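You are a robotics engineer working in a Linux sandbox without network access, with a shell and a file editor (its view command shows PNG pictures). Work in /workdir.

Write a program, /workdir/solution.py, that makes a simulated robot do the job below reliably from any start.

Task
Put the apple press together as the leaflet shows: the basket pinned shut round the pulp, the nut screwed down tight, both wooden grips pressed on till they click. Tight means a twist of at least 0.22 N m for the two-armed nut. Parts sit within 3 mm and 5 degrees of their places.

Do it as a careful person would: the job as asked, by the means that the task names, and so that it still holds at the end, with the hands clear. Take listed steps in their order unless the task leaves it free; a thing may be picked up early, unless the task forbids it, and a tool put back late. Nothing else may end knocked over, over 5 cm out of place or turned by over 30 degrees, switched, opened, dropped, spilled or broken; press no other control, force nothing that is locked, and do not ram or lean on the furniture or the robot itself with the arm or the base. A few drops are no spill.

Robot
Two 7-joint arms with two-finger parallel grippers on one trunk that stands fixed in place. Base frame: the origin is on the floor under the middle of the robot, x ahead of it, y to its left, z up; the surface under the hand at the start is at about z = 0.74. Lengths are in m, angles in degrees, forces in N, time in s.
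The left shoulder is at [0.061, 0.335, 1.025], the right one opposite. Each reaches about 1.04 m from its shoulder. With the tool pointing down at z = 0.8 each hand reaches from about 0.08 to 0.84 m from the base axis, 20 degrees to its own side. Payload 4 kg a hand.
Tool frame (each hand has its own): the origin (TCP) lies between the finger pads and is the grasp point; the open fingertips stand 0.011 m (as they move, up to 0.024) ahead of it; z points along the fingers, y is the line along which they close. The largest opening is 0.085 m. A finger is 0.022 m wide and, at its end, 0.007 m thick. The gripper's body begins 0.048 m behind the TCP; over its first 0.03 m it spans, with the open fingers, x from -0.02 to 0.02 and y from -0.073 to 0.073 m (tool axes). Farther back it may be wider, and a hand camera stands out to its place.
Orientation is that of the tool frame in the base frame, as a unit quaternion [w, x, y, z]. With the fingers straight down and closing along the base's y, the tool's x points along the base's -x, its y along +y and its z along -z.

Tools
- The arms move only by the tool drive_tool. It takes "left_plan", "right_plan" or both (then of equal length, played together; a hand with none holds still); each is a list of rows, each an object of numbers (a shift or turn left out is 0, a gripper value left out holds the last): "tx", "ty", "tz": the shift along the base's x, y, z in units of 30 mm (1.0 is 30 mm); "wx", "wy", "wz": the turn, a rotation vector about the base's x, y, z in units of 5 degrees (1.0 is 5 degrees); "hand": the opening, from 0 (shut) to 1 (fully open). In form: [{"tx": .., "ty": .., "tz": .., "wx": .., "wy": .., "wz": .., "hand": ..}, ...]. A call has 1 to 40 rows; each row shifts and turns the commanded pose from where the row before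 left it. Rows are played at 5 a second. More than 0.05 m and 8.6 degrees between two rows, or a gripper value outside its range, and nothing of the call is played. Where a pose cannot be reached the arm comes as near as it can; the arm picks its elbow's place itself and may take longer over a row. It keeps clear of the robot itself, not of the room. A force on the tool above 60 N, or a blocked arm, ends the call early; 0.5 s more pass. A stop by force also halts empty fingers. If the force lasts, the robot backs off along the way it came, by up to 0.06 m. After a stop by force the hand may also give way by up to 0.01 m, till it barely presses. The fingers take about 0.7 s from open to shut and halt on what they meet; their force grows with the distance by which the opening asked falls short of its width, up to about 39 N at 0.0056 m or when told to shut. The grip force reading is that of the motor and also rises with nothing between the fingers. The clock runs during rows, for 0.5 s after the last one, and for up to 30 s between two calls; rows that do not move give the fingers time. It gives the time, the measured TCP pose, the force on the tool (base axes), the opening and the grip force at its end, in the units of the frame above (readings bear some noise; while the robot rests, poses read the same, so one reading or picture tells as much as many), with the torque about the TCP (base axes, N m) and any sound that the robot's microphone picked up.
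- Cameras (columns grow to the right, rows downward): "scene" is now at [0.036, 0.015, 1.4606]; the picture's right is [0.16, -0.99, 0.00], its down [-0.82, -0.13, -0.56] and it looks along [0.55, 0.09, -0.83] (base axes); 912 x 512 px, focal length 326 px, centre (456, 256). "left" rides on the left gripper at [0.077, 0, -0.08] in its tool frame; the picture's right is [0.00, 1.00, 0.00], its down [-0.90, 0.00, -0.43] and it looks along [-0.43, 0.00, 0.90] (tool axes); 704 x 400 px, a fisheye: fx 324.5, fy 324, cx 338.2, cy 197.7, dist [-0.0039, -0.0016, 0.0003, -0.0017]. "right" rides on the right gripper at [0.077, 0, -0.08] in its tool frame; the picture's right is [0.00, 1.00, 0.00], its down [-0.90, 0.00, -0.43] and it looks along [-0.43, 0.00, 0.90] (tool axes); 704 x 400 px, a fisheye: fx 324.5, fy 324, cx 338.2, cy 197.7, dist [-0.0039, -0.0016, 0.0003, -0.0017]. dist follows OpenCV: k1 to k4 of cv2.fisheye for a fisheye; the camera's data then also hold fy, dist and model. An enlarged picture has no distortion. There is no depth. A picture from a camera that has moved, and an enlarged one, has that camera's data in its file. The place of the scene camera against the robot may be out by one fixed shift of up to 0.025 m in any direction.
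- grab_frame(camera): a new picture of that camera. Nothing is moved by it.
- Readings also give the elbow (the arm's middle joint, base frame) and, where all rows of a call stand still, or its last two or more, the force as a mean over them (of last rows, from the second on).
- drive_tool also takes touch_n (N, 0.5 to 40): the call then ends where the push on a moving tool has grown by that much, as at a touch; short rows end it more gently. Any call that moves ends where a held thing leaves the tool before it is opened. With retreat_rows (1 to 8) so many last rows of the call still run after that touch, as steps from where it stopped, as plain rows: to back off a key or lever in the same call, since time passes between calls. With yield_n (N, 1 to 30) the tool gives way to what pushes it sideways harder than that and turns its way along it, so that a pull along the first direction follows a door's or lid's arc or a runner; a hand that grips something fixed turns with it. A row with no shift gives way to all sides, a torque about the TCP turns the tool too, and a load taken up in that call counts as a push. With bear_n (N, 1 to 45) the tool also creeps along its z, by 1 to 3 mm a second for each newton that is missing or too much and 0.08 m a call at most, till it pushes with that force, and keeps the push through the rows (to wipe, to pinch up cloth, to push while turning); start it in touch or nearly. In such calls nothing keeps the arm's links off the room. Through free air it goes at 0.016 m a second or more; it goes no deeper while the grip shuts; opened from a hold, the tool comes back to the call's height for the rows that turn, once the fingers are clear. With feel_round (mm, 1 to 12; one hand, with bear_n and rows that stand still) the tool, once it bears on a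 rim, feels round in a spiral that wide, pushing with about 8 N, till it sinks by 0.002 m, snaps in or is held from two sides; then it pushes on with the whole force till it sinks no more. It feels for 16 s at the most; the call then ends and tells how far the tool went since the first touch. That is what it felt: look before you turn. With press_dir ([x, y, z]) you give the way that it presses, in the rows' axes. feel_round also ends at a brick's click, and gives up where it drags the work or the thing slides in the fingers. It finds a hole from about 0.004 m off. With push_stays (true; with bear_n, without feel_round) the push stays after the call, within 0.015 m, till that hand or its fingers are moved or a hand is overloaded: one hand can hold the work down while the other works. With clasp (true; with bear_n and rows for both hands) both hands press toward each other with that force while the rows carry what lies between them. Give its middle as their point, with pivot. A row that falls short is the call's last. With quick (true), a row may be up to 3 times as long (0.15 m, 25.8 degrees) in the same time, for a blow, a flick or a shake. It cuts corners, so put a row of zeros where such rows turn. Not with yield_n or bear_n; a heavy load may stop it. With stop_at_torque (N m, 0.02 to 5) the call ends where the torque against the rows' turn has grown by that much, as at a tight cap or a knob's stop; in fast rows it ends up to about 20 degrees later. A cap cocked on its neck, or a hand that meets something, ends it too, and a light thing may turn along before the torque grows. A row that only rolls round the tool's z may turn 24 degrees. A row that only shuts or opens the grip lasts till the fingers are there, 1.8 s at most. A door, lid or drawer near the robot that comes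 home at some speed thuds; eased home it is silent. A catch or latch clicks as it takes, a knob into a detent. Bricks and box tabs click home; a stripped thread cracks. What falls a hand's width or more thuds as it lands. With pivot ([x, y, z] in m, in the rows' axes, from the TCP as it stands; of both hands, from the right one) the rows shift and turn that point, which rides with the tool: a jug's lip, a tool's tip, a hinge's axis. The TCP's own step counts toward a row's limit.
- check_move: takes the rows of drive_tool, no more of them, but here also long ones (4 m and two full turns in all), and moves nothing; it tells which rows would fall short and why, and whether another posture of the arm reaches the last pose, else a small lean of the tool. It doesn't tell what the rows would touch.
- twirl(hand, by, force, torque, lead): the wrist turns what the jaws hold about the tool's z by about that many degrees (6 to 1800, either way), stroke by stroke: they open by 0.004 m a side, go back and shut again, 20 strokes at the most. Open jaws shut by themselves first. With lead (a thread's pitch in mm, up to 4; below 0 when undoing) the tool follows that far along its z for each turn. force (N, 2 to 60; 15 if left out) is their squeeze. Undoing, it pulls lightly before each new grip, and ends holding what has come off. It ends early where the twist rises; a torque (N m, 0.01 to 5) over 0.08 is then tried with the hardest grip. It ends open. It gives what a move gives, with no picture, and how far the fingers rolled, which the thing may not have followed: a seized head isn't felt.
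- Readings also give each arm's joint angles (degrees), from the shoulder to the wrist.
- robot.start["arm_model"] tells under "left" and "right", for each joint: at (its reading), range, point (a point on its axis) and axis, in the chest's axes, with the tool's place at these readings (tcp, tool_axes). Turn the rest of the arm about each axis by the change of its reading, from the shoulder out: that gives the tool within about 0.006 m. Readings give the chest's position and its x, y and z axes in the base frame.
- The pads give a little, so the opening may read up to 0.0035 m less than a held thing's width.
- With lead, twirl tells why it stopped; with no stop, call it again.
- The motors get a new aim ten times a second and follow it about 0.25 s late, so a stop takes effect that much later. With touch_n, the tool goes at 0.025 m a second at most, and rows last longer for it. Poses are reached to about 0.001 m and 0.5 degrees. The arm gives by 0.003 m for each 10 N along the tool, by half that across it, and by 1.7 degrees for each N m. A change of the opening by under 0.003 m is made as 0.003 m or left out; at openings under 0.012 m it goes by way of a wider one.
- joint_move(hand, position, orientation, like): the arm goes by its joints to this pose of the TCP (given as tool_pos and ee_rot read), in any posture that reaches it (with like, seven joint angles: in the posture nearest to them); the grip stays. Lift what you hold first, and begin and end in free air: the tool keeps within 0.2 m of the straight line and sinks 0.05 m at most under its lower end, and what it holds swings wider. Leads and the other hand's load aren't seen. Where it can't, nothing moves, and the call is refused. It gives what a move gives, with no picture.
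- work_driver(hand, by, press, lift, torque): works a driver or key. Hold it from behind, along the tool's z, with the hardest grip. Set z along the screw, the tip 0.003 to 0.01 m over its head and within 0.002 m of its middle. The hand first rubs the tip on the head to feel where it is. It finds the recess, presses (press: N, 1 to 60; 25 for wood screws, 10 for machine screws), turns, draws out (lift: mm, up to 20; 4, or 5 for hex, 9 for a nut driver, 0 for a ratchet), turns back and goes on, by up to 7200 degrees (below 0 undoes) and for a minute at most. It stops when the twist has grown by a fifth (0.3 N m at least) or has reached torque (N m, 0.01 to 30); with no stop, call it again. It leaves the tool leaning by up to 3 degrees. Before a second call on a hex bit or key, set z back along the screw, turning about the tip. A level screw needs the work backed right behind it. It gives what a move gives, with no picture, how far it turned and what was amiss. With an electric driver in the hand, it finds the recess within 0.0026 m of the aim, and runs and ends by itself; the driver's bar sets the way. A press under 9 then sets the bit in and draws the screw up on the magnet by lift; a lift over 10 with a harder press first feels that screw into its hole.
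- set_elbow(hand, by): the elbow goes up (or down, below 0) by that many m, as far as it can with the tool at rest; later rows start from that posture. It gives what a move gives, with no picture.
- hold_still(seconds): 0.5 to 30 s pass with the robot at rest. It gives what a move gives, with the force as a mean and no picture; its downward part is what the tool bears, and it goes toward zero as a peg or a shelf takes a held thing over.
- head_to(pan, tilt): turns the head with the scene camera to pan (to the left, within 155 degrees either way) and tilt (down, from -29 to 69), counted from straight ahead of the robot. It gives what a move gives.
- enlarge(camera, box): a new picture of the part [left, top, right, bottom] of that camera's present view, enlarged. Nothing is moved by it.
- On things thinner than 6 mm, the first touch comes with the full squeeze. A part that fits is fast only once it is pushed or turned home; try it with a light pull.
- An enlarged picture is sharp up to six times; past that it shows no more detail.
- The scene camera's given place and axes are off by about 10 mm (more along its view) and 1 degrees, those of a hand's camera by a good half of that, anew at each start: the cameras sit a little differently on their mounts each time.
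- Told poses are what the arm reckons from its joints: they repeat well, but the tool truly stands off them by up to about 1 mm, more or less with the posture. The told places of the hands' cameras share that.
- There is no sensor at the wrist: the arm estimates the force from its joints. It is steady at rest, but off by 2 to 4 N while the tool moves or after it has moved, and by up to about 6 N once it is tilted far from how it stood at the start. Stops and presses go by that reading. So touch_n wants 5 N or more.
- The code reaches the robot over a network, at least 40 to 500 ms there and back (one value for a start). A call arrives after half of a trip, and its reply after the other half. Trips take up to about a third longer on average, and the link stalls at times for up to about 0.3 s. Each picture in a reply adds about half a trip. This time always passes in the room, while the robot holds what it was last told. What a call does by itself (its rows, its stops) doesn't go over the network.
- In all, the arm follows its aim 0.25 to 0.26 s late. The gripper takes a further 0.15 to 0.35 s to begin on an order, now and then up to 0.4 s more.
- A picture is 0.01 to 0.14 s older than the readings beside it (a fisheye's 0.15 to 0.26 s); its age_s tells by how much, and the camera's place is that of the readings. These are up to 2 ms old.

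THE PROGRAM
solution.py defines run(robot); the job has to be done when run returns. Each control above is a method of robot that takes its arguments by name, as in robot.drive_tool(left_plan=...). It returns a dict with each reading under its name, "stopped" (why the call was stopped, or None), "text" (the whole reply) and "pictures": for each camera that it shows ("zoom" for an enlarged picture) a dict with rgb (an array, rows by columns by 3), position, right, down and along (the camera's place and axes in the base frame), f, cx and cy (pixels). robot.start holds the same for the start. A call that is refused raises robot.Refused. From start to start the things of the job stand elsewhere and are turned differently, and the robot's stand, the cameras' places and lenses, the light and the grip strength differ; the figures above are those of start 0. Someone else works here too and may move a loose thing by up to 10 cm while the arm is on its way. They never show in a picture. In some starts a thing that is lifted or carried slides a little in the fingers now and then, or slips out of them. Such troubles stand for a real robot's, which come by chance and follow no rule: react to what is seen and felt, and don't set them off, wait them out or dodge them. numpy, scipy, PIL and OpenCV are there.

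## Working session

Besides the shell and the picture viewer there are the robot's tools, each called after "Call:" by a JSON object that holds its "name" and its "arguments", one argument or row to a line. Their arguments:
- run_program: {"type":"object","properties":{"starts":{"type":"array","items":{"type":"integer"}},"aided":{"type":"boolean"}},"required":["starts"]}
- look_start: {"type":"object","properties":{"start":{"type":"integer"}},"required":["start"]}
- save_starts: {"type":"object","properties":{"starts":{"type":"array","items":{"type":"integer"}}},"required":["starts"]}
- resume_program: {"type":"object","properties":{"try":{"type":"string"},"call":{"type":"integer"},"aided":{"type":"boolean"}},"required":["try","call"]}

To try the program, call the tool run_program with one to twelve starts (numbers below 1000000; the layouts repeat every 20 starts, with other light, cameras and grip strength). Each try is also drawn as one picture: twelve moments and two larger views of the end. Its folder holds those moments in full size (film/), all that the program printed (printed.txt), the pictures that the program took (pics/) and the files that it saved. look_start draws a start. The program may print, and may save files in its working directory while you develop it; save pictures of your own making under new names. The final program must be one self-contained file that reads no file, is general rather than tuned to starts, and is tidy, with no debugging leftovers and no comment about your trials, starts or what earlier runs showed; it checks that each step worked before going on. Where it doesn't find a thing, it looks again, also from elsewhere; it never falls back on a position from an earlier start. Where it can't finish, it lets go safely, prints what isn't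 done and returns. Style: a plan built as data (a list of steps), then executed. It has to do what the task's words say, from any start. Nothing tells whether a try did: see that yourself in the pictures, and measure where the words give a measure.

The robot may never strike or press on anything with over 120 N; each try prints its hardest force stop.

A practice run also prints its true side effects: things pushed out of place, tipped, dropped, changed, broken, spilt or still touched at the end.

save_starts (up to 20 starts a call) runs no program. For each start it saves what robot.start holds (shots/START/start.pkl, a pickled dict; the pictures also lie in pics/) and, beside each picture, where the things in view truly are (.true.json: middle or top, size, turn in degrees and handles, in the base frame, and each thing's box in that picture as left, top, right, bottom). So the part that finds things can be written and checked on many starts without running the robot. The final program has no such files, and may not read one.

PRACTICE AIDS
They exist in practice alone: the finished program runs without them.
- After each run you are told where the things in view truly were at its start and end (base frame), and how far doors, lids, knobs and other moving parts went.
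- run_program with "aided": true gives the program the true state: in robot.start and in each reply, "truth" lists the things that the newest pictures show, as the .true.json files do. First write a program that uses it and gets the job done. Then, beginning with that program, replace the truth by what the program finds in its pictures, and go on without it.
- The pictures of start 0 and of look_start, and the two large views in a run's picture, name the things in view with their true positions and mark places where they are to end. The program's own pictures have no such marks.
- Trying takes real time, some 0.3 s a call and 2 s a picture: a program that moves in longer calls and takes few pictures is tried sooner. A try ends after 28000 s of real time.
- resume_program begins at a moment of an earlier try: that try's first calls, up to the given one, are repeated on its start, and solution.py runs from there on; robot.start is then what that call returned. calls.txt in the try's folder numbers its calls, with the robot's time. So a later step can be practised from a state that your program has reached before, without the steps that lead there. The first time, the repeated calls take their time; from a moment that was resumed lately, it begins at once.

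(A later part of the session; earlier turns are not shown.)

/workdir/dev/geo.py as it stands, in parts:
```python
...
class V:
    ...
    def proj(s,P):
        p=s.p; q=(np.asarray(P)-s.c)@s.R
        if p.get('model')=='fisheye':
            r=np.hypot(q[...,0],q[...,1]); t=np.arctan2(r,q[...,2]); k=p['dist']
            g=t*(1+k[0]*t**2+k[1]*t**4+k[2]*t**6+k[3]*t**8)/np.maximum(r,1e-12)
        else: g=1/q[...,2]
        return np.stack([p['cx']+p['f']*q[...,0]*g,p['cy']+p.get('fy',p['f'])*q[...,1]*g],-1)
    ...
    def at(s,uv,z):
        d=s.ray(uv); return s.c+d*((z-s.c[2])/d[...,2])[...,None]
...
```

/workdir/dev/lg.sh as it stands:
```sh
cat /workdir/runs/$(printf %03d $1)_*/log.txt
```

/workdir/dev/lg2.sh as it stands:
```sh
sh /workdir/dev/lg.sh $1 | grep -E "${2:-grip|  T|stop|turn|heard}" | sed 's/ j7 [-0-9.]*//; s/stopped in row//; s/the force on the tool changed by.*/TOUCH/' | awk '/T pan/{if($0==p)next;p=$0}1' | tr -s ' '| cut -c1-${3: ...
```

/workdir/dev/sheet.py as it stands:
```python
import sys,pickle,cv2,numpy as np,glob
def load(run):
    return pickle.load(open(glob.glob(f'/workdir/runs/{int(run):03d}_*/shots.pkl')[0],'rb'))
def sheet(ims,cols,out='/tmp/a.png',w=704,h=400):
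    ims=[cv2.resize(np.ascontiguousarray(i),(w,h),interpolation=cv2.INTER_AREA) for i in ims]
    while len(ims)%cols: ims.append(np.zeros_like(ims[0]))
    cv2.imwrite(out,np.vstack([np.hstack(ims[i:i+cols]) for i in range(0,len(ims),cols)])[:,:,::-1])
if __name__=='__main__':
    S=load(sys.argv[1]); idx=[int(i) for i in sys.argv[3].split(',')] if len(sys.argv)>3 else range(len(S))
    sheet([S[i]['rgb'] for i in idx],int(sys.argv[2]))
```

Call:
{"name": "resume_program", "arguments": {
  "try": "009_start0",
  "call": 221,
  "aided": true
}}

```text
start 0: the program ran to its end; ended at 501 s after 36 calls; force stops 0; side effects: press front is still touched; picture: runs/010_start0/film.png
truly, at the start (base frame, m): iron press pan middle [0.515, 0.115, 0.83], turned -103.0 degrees; basket half with black eyes middle [0.586, 0.346, 0.783], turned -56.0 degrees; basket half with red eyes middle [0.391, 0.338, 0.783], turned 71.0 degrees; pressing disc middle [0.608, -0.074, 0.756], turned -81.0 degrees; thick steel washer middle [0.383, -0.198, 0.744], turned -112.0 degrees; brass-headed pin middle [0.452, 0.5, 0.771], turned -84.0 degrees; dark spacer block middle [0.406, -0.069, 0.747], turned -63.0 degrees; brass-headed pin middle [0.598, 0.518, 0.771], turned -84.0 degrees; dark spacer block middle [0.491, -0.094, 0.747], turned -72.0 degrees; two-armed nut middle [0.326, -0.141, 0.76], turned -93.0 degrees; wooden grip middle [0.477, -0.251, 0.761], turned -78.0 degrees; wooden grip middle [0.674, -0.283, 0.761], turned -125.0 degrees
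truly, at the end (base frame, m): iron press pan middle [0.515, 0.115, 0.83], turned -103.0 degrees; basket half with black eyes middle [0.556, 0.104, 0.813], turned -103.0 degrees; basket half with red eyes middle [0.497, 0.121, 0.816], turned 71.0 degrees; pressing disc middle [0.528, 0.113, 0.846], turned -81.0 degrees; thick steel washer middle [0.527, 0.113, 0.896], turned -114.0 degrees; brass-headed pin middle [0.517, 0.29, 0.747], turned 29.0 degrees; dark spacer block middle [0.528, 0.112, 0.869], turned -63.0 degrees; brass-headed pin middle [0.511, 0.033, 0.823], turned 168.0 degrees; dark spacer block middle [0.528, 0.111, 0.884], turned -76.0 degrees; two-armed nut middle [0.528, 0.112, 0.92], turned -57.0 degrees; pin holder middle [0.452, 0.5, 0.758], turned -84.0 degrees; pin holder middle [0.598, 0.518, 0.758], turned -84.0 degrees; leaflet middle [0.798, 0.113, 0.873], turned -95.0 degrees
```

```bash
cd /workdir/dev; sh lg2.sh 10 "  T|stop|turn|heard" 300; rm -f /tmp/a.png;  python3 -c "
from geo import *
S=load(10); S4=load(4); S8=load(8); print([(i,p['tag']) for i,p in enumerate(S8) if p['tag']])
sheet([S[-2]['rgb'],S[-1]['rgb'][:,200:712],S4[10]['rgb'][60:400,150:490],S8[1]['rgb'],S8[3]['rgb'],S8[5]['rgb']],3,w=500,h=500)"
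```

```text
 472.0 turn r [0.4999 0.1558 0.9674] err yaw -180.0 F [-0.8, -3.3, 11.7] M [0.1, 0.16, 0.21] w 0.0228 gf 38.9 []
 T pan [([0.515, 0.115, 0.83], -103.0)]
 T wooden grip [0.557, 0.068, 0.943] -76.0 0 [0.922, 0.964]
 T wooden grip [0.5, 0.156, 0.942] -135.0 0 [0.921, 0.963]
 473.7 turn r [0.4995 0.1557 0.9664] err yaw 180.0 F [-1.5, -3.6, 16.3] M [-0.04, 0.22, 0.16] w 0.0228 gf 38.7 ['heard: snap']
 T wooden grip [0.557, 0.068, 0.943] -76.0 0 [0.922, 0.964]
 T wooden grip [0.5, 0.155, 0.941] -135.0 0 [0.92, 0.962]
 475.3 turn r [0.4996 0.1558 0.9663] err yaw 180.0 F [-2.6, -4.9, 19.6] M [-0.03, 0.23, 0.1] w 0.0228 gf 39.1 []
 T wooden grip [0.557, 0.068, 0.943] -76.0 0 [0.922, 0.964]
 T wooden grip [0.5, 0.155, 0.941] -135.0 0 [0.92, 0.962]
 477.0 turn r [0.4999 0.1557 0.9645] err yaw 180.0 F [-3.2, -5.9, 22.9] M [0.0, 0.26, 0.11] w 0.0224 gf 39.1 []
 T wooden grip [0.557, 0.068, 0.943] -76.0 0 [0.922, 0.964]
 T wooden grip [0.5, 0.156, 0.941] -135.0 0 [0.92, 0.962]
 478.6 turn r [0.5012 0.1558 0.9531] err yaw 179.9 F [-1.6, -4.9, 22.6] M [0.03, 0.05, 0.31] w 0.0224 gf 38.4 []
 T wooden grip [0.557, 0.068, 0.943] -76.0 0 [0.922, 0.964]
 T wooden grip [0.5, 0.156, 0.941] -135.0 0 [0.92, 0.962]
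 T wooden grip [0.557, 0.068, 0.943] -76.0 0 [0.922, 0.964]
 T wooden grip [0.5, 0.156, 0.941] -135.0 0 [0.92, 0.962]
 488.7 move r [0.5557 0.0682 0.9478] err [-1.3 0.2 -5.2] yaw 179.9 F [-1.2, -1.2, 1.4] M [0.22, -0.27, 0.04] w 0.0224 gf 39.5 [" 13 (right hand): TOUCH
 T wooden grip [0.557, 0.068, 0.943] -76.0 1 [0.921, 0.964]
 T wooden grip [0.5, 0.155, 0.941] -135.0 0 [0.92, 0.962]
 T wooden grip [0.557, 0.068, 0.947] -76.0 1 [0.926, 0.968]
 T wooden grip [0.5, 0.155, 0.941] -135.0 0 [0.92, 0.962]
 T wooden grip [0.557, 0.068, 0.947] -76.0 1 [0.926, 0.968]
 T wooden grip [0.5, 0.155, 0.941] -135.0 0 [0.92, 0.962]
 T wooden grip [0.557, 0.068, 0.947] -76.0 1 [0.926, 0.968]
 T wooden grip [0.5, 0.155, 0.941] -135.0 0 [0.92, 0.962]
 T wooden grip [0.557, 0.068, 0.947] -76.0 1 [0.926, 0.968]
 T wooden grip [0.5, 0.155, 0.941] -135.0 0 [0.92, 0.962]
 T wooden grip [0.556, 0.069, 0.943] -74.0 0 [0.922, 0.964]
 T wooden grip [0.5, 0.155, 0.941] -135.0 0 [0.92, 0.962]
[(0, 'hover basket half with black eyes'), (1, 'held basket half with black eyes'), (6, 'hover basket half with red eyes'), (7, 'held basket half with red eyes'), (12, 'hover brass-headed pin'), (13, 'held brass-headed pin'), (17, 'hover brass-headed pin'), (18, 'held brass-headed pin'), (22, 'hover pressing disc'), (23, 'held pressing disc'), (27, 'hover dark spacer block'), (28, 'held dark spacer block'), (32, 'hover dark spacer block'), (33, 'held dark spacer block'), (37, 'hover thick steel washer'), (38, 'held thick steel washer'), (40, 'hover thick steel washer'), (41, 'held thick steel washer'), (45, 'hover two-armed nut'), (46, 'held two-armed nut')]
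```

View /tmp/a.png

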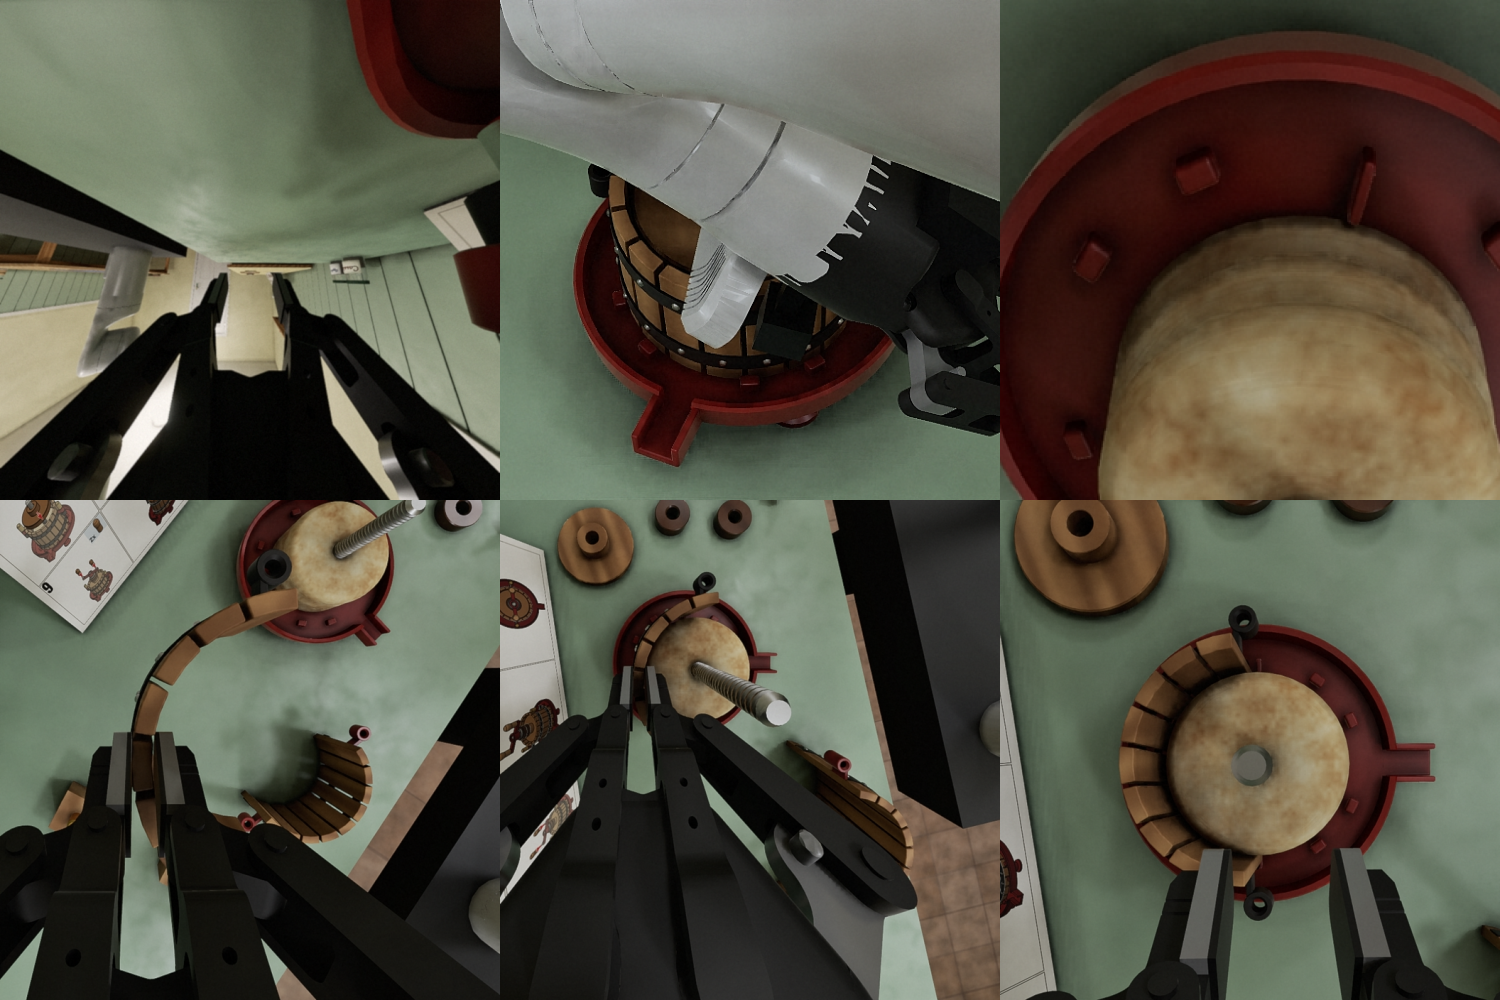

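```bash
cd /workdir/dev; cat > p1_shapes.py <<'E'
"""Puts the apple press together as its leaflet shows.

Every part is known by its shape and colours. The hand cameras find the parts by these models, on
the table, in the fingers and on the press. PLAN, at the end of the file, lists the leaflet's steps.
Lengths are in m and angles in degrees, unless a name or a comment says otherwise.
"""
from dataclasses import dataclass

import cv2
import numpy as np
from scipy.spatial import cKDTree
from scipy.spatial.transform import Rotation

MM = 0.001
TABLE = 0.74
X, Y, Z = np.eye(3)


# ---------------------------------------------------------------------------------------- poses

def pose(place=(0, 0, 0), turn=(0, 0, 0)):
    """A 4 x 4 pose from a place and a rotation vector."""
    result = np.eye(4)
    result[:3, :3] = Rotation.from_rotvec(np.asarray(turn, float), degrees=True).as_matrix()
    result[:3, 3] = place
    return result


def inverse(frame):
    return np.linalg.inv(frame)


def carry(frame, points):
    """Points given in a frame, as seen from outside it."""
    return np.asarray(points) @ frame[:3, :3].T + frame[:3, 3]


def unit(vectors):
    return vectors / np.maximum(np.linalg.norm(vectors, axis=-1, keepdims=True), 1e-12)


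def wrap(angle):
    return (angle + 180) % 360 - 180


def bearing(vector):
    return np.degrees(np.arctan2(vector[1], vector[0]))


def toward(angle):
    return np.array([np.cos(np.radians(angle)), np.sin(np.radians(angle)), 0])


def angle_between(a, b):
    return np.degrees(np.arccos(np.clip(unit(a) @ unit(b), -1, 1)))


def swing(a, b):
    """The rotation vector that takes direction a to direction b by the shortest way."""
    return unit(np.cross(a, b)) * angle_between(a, b)


def tilt(frame):
    return angle_between(frame[:3, 2], Z)


def apart(a, b):
    """The distance between two poses, seen from above."""
    return np.linalg.norm(a[:2, 3] - b[:2, 3])


# --------------------------------------------------------------------------------------- shapes

@dataclass
class Piece:
    """A closed solid: a cross-section (second axis of grid) swept along a path (first axis)."""
    grid: np.ndarray
    colour: str
    traced: bool = True


def capped(grid):
    """Closes both ends of an open sweep."""
    first, last = (np.broadcast_to(end.mean(0), end.shape)[None] for end in (grid[0], grid[-1]))
    return np.concatenate([first, grid, last])


def lathe(colour, profile, at=(0, 0), arc=None, traced=True):
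    """A solid of revolution; profile lists (radius, height) in mm, outward and then upward."""
    radius, height = np.array(profile, float).T
    start, end = arc or (0, 360)
    count = int(np.ceil((end - start) / 360 * (8 * np.sqrt(radius.max()) if traced else 20)))
    angles = np.radians(np.linspace(start, end, count + 1))[:, None]
    grid = np.stack([at[0] + radius * np.cos(angles), at[1] + radius * np.sin(angles),
                     height + 0 * angles], -1) * MM
    return Piece(capped(grid) if arc else grid[:-1], colour, traced)


def block(colour, xs, ys, zs, traced=True):
    """A box between the given bounds, in mm."""
    (x0, x1), (y0, y1), (z0, z1) = sorted(xs), sorted(ys), sorted(zs)
    grid = [[(x0, y, z0), (x1, y, z0), (x1, y, z1), (x0, y, z1)] for y in (y0, y1)]
    return Piece(capped(np.array(grid, float) * MM), colour, traced)


class Shape:
    """The faces of some pieces, and points along the edges between those faces."""

    def __init__(self, *pieces, spacing=2 * MM):
        quads, colours, edges = [], [], []
        for piece in pieces:
            a = piece.grid
            b, d = np.roll(a, -1, 0), np.roll(a, -1, 1)
            corners = np.stack([a, b, np.roll(b, -1, 1), d], 2)
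            area = np.cross(corners[:, :, 2] - a, d - b)
            real = np.linalg.norm(area, axis=2) > 1e-10
            normal = unit(area)
            quads.append(corners[real])
            colours += [piece.colour] * real.sum()
            for end, axis in ((b, 1), (d, 0)) if piece.traced else ():
                keep = real & np.roll(real, 1, axis) & (np.linalg.norm(end - a, axis=2) > 1e-6)
                for p, q, n, m in zip(a[keep], end[keep], normal[keep], np.roll(normal, 1, axis)[keep]):
                    count = max(1, round(np.linalg.norm(q - p) / spacing)) if n @ m < 0.9999 else 0
                    edges += [(p + (q - p) * (i + 0.5) / count, unit(q - p), n, m, piece.colour)
                              for i in range(count)]
        self.quads, self.colours = np.concatenate(quads), np.array(colours)
        self.normals = unit(np.cross(self.quads[:, 2] - self.quads[:, 0], self.quads[:, 3] - self.quads[:, 1]))
        self.points, self.tangents, self.left, self.right, self.edge_colours = (
            np.array([edge[i] for edge in edges]) for i in range(5))
        self.corners = np.unique(self.quads.reshape(-1, 3).round(5), axis=0)
        self.middle = (self.corners.min(0) + self.corners.max(0)) / 2
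        self.radius = np.linalg.norm(self.corners - self.middle, axis=1).max()

    def facing(self, eye):
        return ((eye - self.quads[:, 0]) * self.normals).sum(1) > 0

    def hides(self, eye, points):
        """Which points lie behind this shape, seen from eye (all in the shape's frame)."""
        front = self.facing(eye)
        quads, normals = self.quads[front] - eye, self.normals[front]
        rays = (points - eye).astype(np.float32)
        hit = rays @ normals.T < (quads[:, 0] * normals).sum(1) - 0.3 * MM
        for i in range(4):
            hit &= rays @ np.cross(quads[:, i], quads[:, (i + 1) % 4]).T.astype(np.float32) <= 0
        return hit.any(1)


def basket_half(eye_colour, low, high):
    eye = [(3.75, low), (8, low), (8, high), (5.3, high), (3.75, high - 1.3)]
    return Shape(
        *(lathe("wood", [(56.5, 0), (64, 0), (64, 85), (56.5, 85)], arc=(a - 8.8, a + 8.8))
          for a in range(-80, 81, 20)),
        *(lathe("black", [(64, z), (65.7, z), (65.7, z + 13), (64, z + 13)], arc=(-88, 88), traced=False)
          for z in (14, 58)),
        *(lathe(eye_colour, eye, at=(0, y)) for y in (-80, 80)),
        spacing=3 * MM)


def ring(colour, radius, height, bevel):
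    return Shape(lathe(colour, [
        (9, 1.5), (10.5, 0), (radius - bevel, 0), (radius, bevel), (radius, height - bevel),
        (radius - bevel, height), (10.5, height), (9, height - 1.5)]))


# The press's x axis points along the spout, a basket half's to its middle stave, the nut's along an arm.
PAN = Shape(
    lathe("red", [(87, 30), (92, 30), (92, 42.2), (87, 42.8)], arc=(6, 354)),
    lathe("red", [(0, 24), (88, 24), (88, 30), (0, 30)], traced=False),
    block("red", (88, 118), (-9, 9), (26, 30), traced=False),
    *(block("red", (91, 118.5), (side * 9, side * 12.5), (26, 40)) for side in (-1, 1)),
    lathe("pulp", [(0, 30), (54, 30), (54, 85), (49, 90), (0, 90)], traced=False),
    lathe("steel", [(0, 90), (7.8, 90), (7.8, 177), (0, 177)], traced=False),
    lathe("steel", [(0, 177), (8, 177), (8, 178), (5.5, 181.5), (0, 181.5)]),
    spacing=3 * MM)
BLACK_HALF = basket_half("black", 45, 58.4)
RED_HALF = basket_half("red", 59.3, 73)
PIN = Shape(
    lathe("steel", [(0, 0), (1.5, 0), (3, 3), (3, 32), (0, 32)]),
    lathe("brass", [(0, 32), (7.5, 32), (7.5, 52), (5.5, 54), (0, 54)]), spacing=1 * MM)
HOLDER = Shape(block("wood", (-25, 25), (-25, 25), (0, 36)))
DISC = Shape(lathe("wood", [(9.2, 0), (54, 0), (54.3, 11.5), (53.5, 13), (20, 13), (20, 32), (9.2, 32)]))
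SPACER = ring("brown", 25, 15, 1)
WASHER = ring("steel", 19, 8, 0.4)
NUT = Shape(
    lathe("red", [(8.3, 0), (15.5, 0), (15.5, 24), (9.4, 24), (8.3, 22.8)]),
    *(block("red", (side * 15, side * 45), (-5.8, 5.8), (9, 17)) for side in (-1, 1)),
    *(lathe("red", [(0, 10), (9, 10), (9, 19), (0, 19)], at=(x, 0)) for x in (-53, 53)),
    *(lathe("steel", [(0, 19), (4, 19), (4, 38), (2.7, 40), (0, 40)], at=(x, 0)) for x in (-53, 53)))
GRIP = Shape(lathe("wood", [(4.3, 0), (10, 0), (10, 20), (12, 25), (12, 37), (9, 42), (0, 42), (0, 21), (4.3, 21)]),
             spacing=1.5 * MM)
LEAFLET = Shape(Piece(capped(np.array(
    [[(-96, y, 0), (96, y, 0), (1, y, 265), (-1, y, 265)] for y in (-210, 210)]) * MM), "paper"), spacing=10 * MM)


def fingertip(opening):
    """How far the fingertips stand ahead of the TCP: they swing on a link as they open."""
    return np.sqrt(0.0575 ** 2 - (opening / 2 - 0.0058) ** 2) - 0.0332


def hand_boxes(opening):
    """The fingers, their links, the palm, the wrist and the camera as bounds in the tool frame, in mm."""
    gap, tip = opening / 2 / MM, fingertip(opening) / MM
    boxes = [((-20, 20), (-40, 40), (-80, -48)), ((-40, 40), (-45, 45), (-140, -78)),
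             ((-55, 55), (-55, 55), (-330, -140)), ((40, 97), (-20, 20), (-115, -82)),
             ((40, 100), (-62, 62), (-190, -125))]
    for side in (-1, 1):
        boxes += [((-11.5, 11.5), (side * gap, side * (gap + 8)), (tip - 20, tip)),
                  ((-13, 13), (side * gap, side * (gap + 15)), (tip - 38, tip - 18)),
                  ((-19, 19), (side * gap, side * (gap + 33)), (tip - 62, tip - 38)),
                  ((-19, 19), (side * 20, side * (62 + 0.28 * gap)), (-80, tip - 62))]
    return np.sort(np.array(boxes, float), axis=2)
E
cat > t.py <<'E'
exec(open('p1_shapes.py').read())
import geo,time,json,pickle
from geo import V,load,sheet
SH={'iron':PAN,'black':BLACK_HALF,'red eyes':RED_HALF,'brass':PIN,'disc':DISC,'spacer':SPACER,'washer':WASHER,'nut':NUT,'grip':GRIP,'holder':HOLDER,'leaflet':LEAFLET}
for k,s in SH.items(): print(k,len(s.quads),len(s.points),end='; ')
def draw(v,s,T,up=2):
    eye=carry(inverse(T),v.c); a=((eye-s.points)*s.left).sum(1)>0; b=((eye-s.points)*s.right).sum(1)>0
    k=(a!=b)|(a&b&((s.left*s.right).sum(1)<.9)); P=s.points[k]; vis=~s.hides(eye,P)
    im=cv2.resize(v.rgb,None,fx=up,fy=up,interpolation=cv2.INTER_CUBIC)
    for (x,y),sil in zip(v.proj(carry(T,P[vis])),(a!=b)[k][vis]): cv2.circle(im,(int((x+.5)*up),int((y+.5)*up)),2,(0,255,255) if sil else (255,255,0),-1)
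    return im
S=load(4); dL=np.load('d0L.npy'); dR=np.load('d0R.npy'); S8=load(8)
ims=[draw(V(S[0],dL),PAN,pose([.5277,.1114,.7407],Z*167))[:1200,200:1200],draw(V(S[10],dL),PAN,pose([.5277,.1114,.7407],Z*167))[100:1300,200:1300],
 draw(V(S[23],dL),RED_HALF,pose([.41734,.32826,.7407],Z*161.5)),draw(V(S[16],dL),BLACK_HALF,pose([.5623,.3289,.7407],Z*34.4)),
 draw(V(S[59],dR),NUT,pose([.3254,-.1415,.7416],Z*-92.5))[100:1400,100:1400],draw(V(S[63],dR),GRIP,pose([.4772,-.25095,.7416]))[300:1300,200:1200]]
sheet(ims,3,w=620,h=620)
E
rm -f /tmp/a.png; python3 t.py
```

```text
iron 636 1451; black 542 3468; red eyes 542 3514; brass 144 1128; disc 413 2714; spacer 320 1120; washer 280 805; nut 456 1928; grip 224 1456; holder 12 272; leaflet 12 320; 
```

View /tmp/a.png

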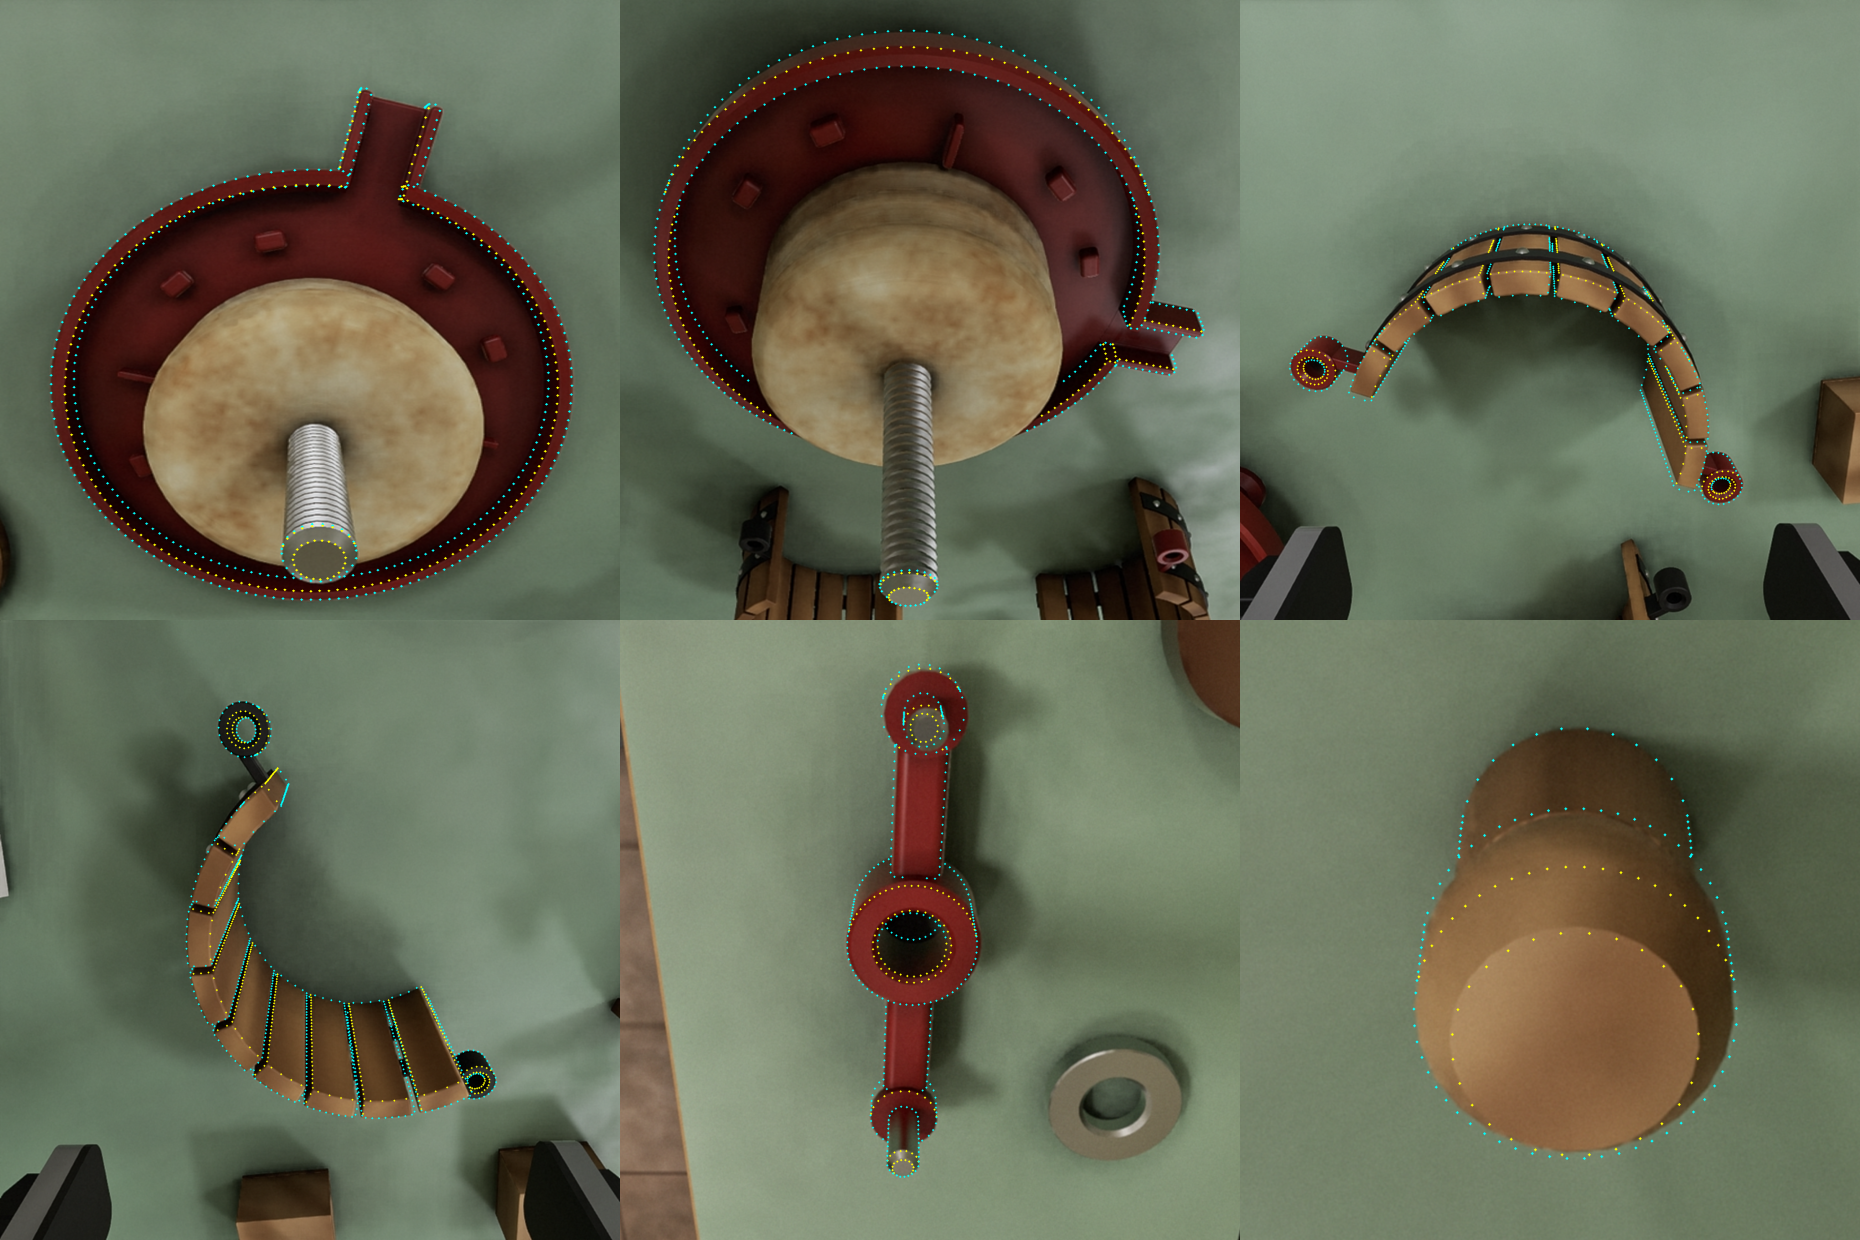

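```bash
cd /workdir; ls -la . dev runs; cat dev/p1_shapes.py
```

```text
.:
total 36
drwxr-xr-x  7 agent agent 4096 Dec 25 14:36 .
drwxr-xr-x 22 root  root  4096 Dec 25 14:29 ..
drwxr-xr-x  2 agent agent 4096 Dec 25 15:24 dev
drwxr-xr-x  2 agent agent 4096 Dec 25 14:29 pics
drwxr-xr-x 11 agent agent 4096 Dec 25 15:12 runs
drwxr-xr-x 22 agent agent 4096 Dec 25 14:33 shots
-rw-r--r--  1 agent agent 5582 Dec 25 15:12 solution.py
drwxr-xr-x  3 agent agent 4096 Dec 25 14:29 start0

dev:
total 72
drwxr-xr-x 2 agent agent 4096 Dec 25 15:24 .
drwxr-xr-x 7 agent agent 4096 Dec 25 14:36 ..
-rw-r--r-- 1 agent agent 1108 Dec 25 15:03 aid.py
-rw-r--r-- 1 agent agent 3609 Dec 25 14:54 base0.py
-rw-r--r-- 1 agent agent  176 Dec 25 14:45 d0L.npy
-rw-r--r-- 1 agent agent  176 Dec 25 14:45 d0R.npy
-rw-r--r-- 1 agent agent 4095 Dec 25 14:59 e1.py
-rw-r--r-- 1 agent agent  865 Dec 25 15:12 e2.py
-rw-r--r-- 1 agent agent 4682 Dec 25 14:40 geo.py
-rw-r--r-- 1 agent agent   46 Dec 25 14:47 lg.sh
-rw-r--r-- 1 agent agent  226 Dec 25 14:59 lg2.sh
-rw-r--r-- 1 agent agent  921 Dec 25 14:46 meas.py
-rw-r--r-- 1 agent agent 9193 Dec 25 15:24 p1_shapes.py
-rw-r--r-- 1 agent agent  639 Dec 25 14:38 sheet.py
-rw-r--r-- 1 agent agent 1291 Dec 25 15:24 t.py

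runs:
total 44
drwxr-xr-x 11 agent agent 4096 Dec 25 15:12 .
drwxr-xr-x  7 agent agent 4096 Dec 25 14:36 ..
drwxr-xr-x  4 agent agent 4096 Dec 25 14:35 002_start0
drwxr-xr-x  4 agent agent 4096 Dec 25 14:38 003_start0
drwxr-xr-x  4 agent agent 4096 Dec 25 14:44 004_start0
drwxr-xr-x  4 agent agent 4096 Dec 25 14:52 005_start0
drwxr-xr-x  4 agent agent 4096 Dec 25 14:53 006_start0
drwxr-xr-x  4 agent agent 4096 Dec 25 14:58 007_start0
drwxr-xr-x  4 agent agent 4096 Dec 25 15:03 008_start0
drwxr-xr-x  4 agent agent 4096 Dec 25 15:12 009_start0
drwxr-xr-x  4 agent agent 4096 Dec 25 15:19 010_start0
"""Puts the apple press together as its leaflet shows.

Every part is known by its shape and colours. The hand cameras find the parts by these models, on
the table, in the fingers and on the press. PLAN, at the end of the file, lists the leaflet's steps.
Lengths are in m and angles in degrees, unless a name or a comment says otherwise.
"""
from dataclasses import dataclass

import cv2
import numpy as np
from scipy.spatial import cKDTree
from scipy.spatial.transform import Rotation

MM = 0.001
TABLE = 0.74
X, Y, Z = np.eye(3)


# ---------------------------------------------------------------------------------------- poses

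def pose(place=(0, 0, 0), turn=(0, 0, 0)):
    """A 4 x 4 pose from a place and a rotation vector."""
    result = np.eye(4)
    result[:3, :3] = Rotation.from_rotvec(np.asarray(turn, float), degrees=True).as_matrix()
    result[:3, 3] = place
    return result


def inverse(frame):
    return np.linalg.inv(frame)


def carry(frame, points):
    """Points given in a frame, as seen from outside it."""
    return np.asarray(points) @ frame[:3, :3].T + frame[:3, 3]


def unit(vectors):
    return vectors / np.maximum(np.linalg.norm(vectors, axis=-1, keepdims=True), 1e-12)


def wrap(angle):
    return (angle + 180) % 360 - 180


def bearing(vector):
    return np.degrees(np.arctan2(vector[1], vector[0]))


def toward(angle):
    return np.array([np.cos(np.radians(angle)), np.sin(np.radians(angle)), 0])


def angle_between(a, b):
    return np.degrees(np.arccos(np.clip(unit(a) @ unit(b), -1, 1)))


def swing(a, b):
    """The rotation vector that takes direction a to direction b by the shortest way."""
    return unit(np.cross(a, b)) * angle_between(a, b)


def tilt(frame):
    return angle_between(frame[:3, 2], Z)


def apart(a, b):
    """The distance between two poses, seen from above."""
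    return np.linalg.norm(a[:2, 3] - b[:2, 3])


# --------------------------------------------------------------------------------------- shapes

@dataclass
class Piece:
    """A closed solid: a cross-section (second axis of grid) swept along a path (first axis)."""
    grid: np.ndarray
    colour: str
    traced: bool = True


def capped(grid):
    """Closes both ends of an open sweep."""
    first, last = (np.broadcast_to(end.mean(0), end.shape)[None] for end in (grid[0], grid[-1]))
    return np.concatenate([first, grid, last])


def lathe(colour, profile, at=(0, 0), arc=None, traced=True):
    """A solid of revolution; profile lists (radius, height) in mm, outward and then upward."""
    radius, height = np.array(profile, float).T
    start, end = arc or (0, 360)
    count = int(np.ceil((end - start) / 360 * (8 * np.sqrt(radius.max()) if traced else 20)))
    angles = np.radians(np.linspace(start, end, count + 1))[:, None]
    grid = np.stack([at[0] + radius * np.cos(angles), at[1] + radius * np.sin(angles),
                     height + 0 * angles], -1) * MM
    return Piece(capped(grid) if arc else grid[:-1], colour, traced)


def block(colour, xs, ys, zs, traced=True):
    """A box between the given bounds, in mm."""
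    (x0, x1), (y0, y1), (z0, z1) = sorted(xs), sorted(ys), sorted(zs)
    grid = [[(x0, y, z0), (x1, y, z0), (x1, y, z1), (x0, y, z1)] for y in (y0, y1)]
    return Piece(capped(np.array(grid, float) * MM), colour, traced)


class Shape:
    """The faces of some pieces, and points along the edges between those faces."""

    def __init__(self, *pieces, spacing=2 * MM):
        quads, colours, edges = [], [], []
        for piece in pieces:
            a = piece.grid
            b, d = np.roll(a, -1, 0), np.roll(a, -1, 1)
            corners = np.stack([a, b, np.roll(b, -1, 1), d], 2)
            area = np.cross(corners[:, :, 2] - a, d - b)
            real = np.linalg.norm(area, axis=2) > 1e-10
            normal = unit(area)
            quads.append(corners[real])
            colours += [piece.colour] * real.sum()
            for end, axis in ((b, 1), (d, 0)) if piece.traced else ():
                keep = real & np.roll(real, 1, axis) & (np.linalg.norm(end - a, axis=2) > 1e-6)
                for p, q, n, m in zip(a[keep], end[keep], normal[keep], np.roll(normal, 1, axis)[keep]):
                    count = max(1, round(np.linalg.norm(q - p) / spacing)) if n @ m < 0.9999 else 0
                    edges += [(p + (q - p) * (i + 0.5) / count, unit(q - p), n, m, piece.colour)
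                              for i in range(count)]
        self.quads, self.colours = np.concatenate(quads), np.array(colours)
        self.normals = unit(np.cross(self.quads[:, 2] - self.quads[:, 0], self.quads[:, 3] - self.quads[:, 1]))
        self.points, self.tangents, self.left, self.right, self.edge_colours = (
            np.array([edge[i] for edge in edges]) for i in range(5))
        self.corners = np.unique(self.quads.reshape(-1, 3).round(5), axis=0)
        self.middle = (self.corners.min(0) + self.corners.max(0)) / 2
        self.radius = np.linalg.norm(self.corners - self.middle, axis=1).max()

    def facing(self, eye):
        return ((eye - self.quads[:, 0]) * self.normals).sum(1) > 0

    def hides(self, eye, points):
        """Which points lie behind this shape, seen from eye (all in the shape's frame)."""
        front = self.facing(eye)
        quads, normals = self.quads[front] - eye, self.normals[front]
        rays = (points - eye).astype(np.float32)
        hit = rays @ normals.T < (quads[:, 0] * normals).sum(1) - 0.3 * MM
        for i in range(4):
            hit &= rays @ np.cross(quads[:, i], quads[:, (i + 1) % 4]).T.astype(np.float32) <= 0
        return hit.any(1)


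def basket_half(eye_colour, low, high):
    eye = [(3.75, low), (8, low), (8, high), (5.3, high), (3.75, high - 1.3)]
    return Shape(
        *(lathe("wood", [(56.5, 0), (64, 0), (64, 85), (56.5, 85)], arc=(a - 8.8, a + 8.8))
          for a in range(-80, 81, 20)),
        *(lathe("black", [(64, z), (65.7, z), (65.7, z + 13), (64, z + 13)], arc=(-88, 88), traced=False)
          for z in (14, 58)),
        *(lathe(eye_colour, eye, at=(0, y)) for y in (-80, 80)),
        spacing=3 * MM)


def ring(colour, radius, height, bevel):
    return Shape(lathe(colour, [
        (9, 1.5), (10.5, 0), (radius - bevel, 0), (radius, bevel), (radius, height - bevel),
        (radius - bevel, height), (10.5, height), (9, height - 1.5)]))


# The press's x axis points along the spout, a basket half's to its middle stave, the nut's along an arm.
PAN = Shape(
    lathe("red", [(87, 30), (92, 30), (92, 42.2), (87, 42.8)], arc=(6, 354)),
    lathe("red", [(0, 24), (88, 24), (88, 30), (0, 30)], traced=False),
    block("red", (88, 118), (-9, 9), (26, 30), traced=False),
    *(block("red", (91, 118.5), (side * 9, side * 12.5), (26, 40)) for side in (-1, 1)),
    lathe("pulp", [(0, 30), (54, 30), (54, 85), (49, 90), (0, 90)], traced=False),
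    lathe("steel", [(0, 90), (7.8, 90), (7.8, 177), (0, 177)], traced=False),
    lathe("steel", [(0, 177), (8, 177), (8, 178), (5.5, 181.5), (0, 181.5)]),
    spacing=3 * MM)
BLACK_HALF = basket_half("black", 45, 58.4)
RED_HALF = basket_half("red", 59.3, 73)
PIN = Shape(
    lathe("steel", [(0, 0), (1.5, 0), (3, 3), (3, 32), (0, 32)]),
    lathe("brass", [(0, 32), (7.5, 32), (7.5, 52), (5.5, 54), (0, 54)]), spacing=1 * MM)
HOLDER = Shape(block("wood", (-25, 25), (-25, 25), (0, 36)))
DISC = Shape(lathe("wood", [(9.2, 0), (54, 0), (54.3, 11.5), (53.5, 13), (20, 13), (20, 32), (9.2, 32)]))
SPACER = ring("brown", 25, 15, 1)
WASHER = ring("steel", 19, 8, 0.4)
NUT = Shape(
    lathe("red", [(8.3, 0), (15.5, 0), (15.5, 24), (9.4, 24), (8.3, 22.8)]),
    *(block("red", (side * 15, side * 45), (-5.8, 5.8), (9, 17)) for side in (-1, 1)),
    *(lathe("red", [(0, 10), (9, 10), (9, 19), (0, 19)], at=(x, 0)) for x in (-53, 53)),
    *(lathe("steel", [(0, 19), (4, 19), (4, 38), (2.7, 40), (0, 40)], at=(x, 0)) for x in (-53, 53)))
GRIP = Shape(lathe("wood", [(4.3, 0), (10, 0), (10, 20), (12, 25), (12, 37), (9, 42), (0, 42), (0, 21), (4.3, 21)]),
             spacing=1.5 * MM)
LEAFLET = Shape(Piece(capped(np.array(
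    [[(-96, y, 0), (96, y, 0), (1, y, 265), (-1, y, 265)] for y in (-210, 210)]) * MM), "paper"), spacing=10 * MM)


def fingertip(opening):
    """How far the fingertips stand ahead of the TCP: they swing on a link as they open."""
    return np.sqrt(0.0575 ** 2 - (opening / 2 - 0.0058) ** 2) - 0.0332


def hand_boxes(opening):
    """The fingers, their links, the palm, the wrist and the camera as bounds in the tool frame, in mm."""
    gap, tip = opening / 2 / MM, fingertip(opening) / MM
    boxes = [((-20, 20), (-40, 40), (-80, -48)), ((-40, 40), (-45, 45), (-140, -78)),
             ((-55, 55), (-55, 55), (-330, -140)), ((40, 97), (-20, 20), (-115, -82)),
             ((40, 100), (-62, 62), (-190, -125))]
    for side in (-1, 1):
        boxes += [((-11.5, 11.5), (side * gap, side * (gap + 8)), (tip - 20, tip)),
                  ((-13, 13), (side * gap, side * (gap + 15)), (tip - 38, tip - 18)),
                  ((-19, 19), (side * gap, side * (gap + 33)), (tip - 62, tip - 38)),
                  ((-19, 19), (side * 20, side * (62 + 0.28 * gap)), (-80, tip - 62))]
    return np.sort(np.array(boxes, float), axis=2)
```

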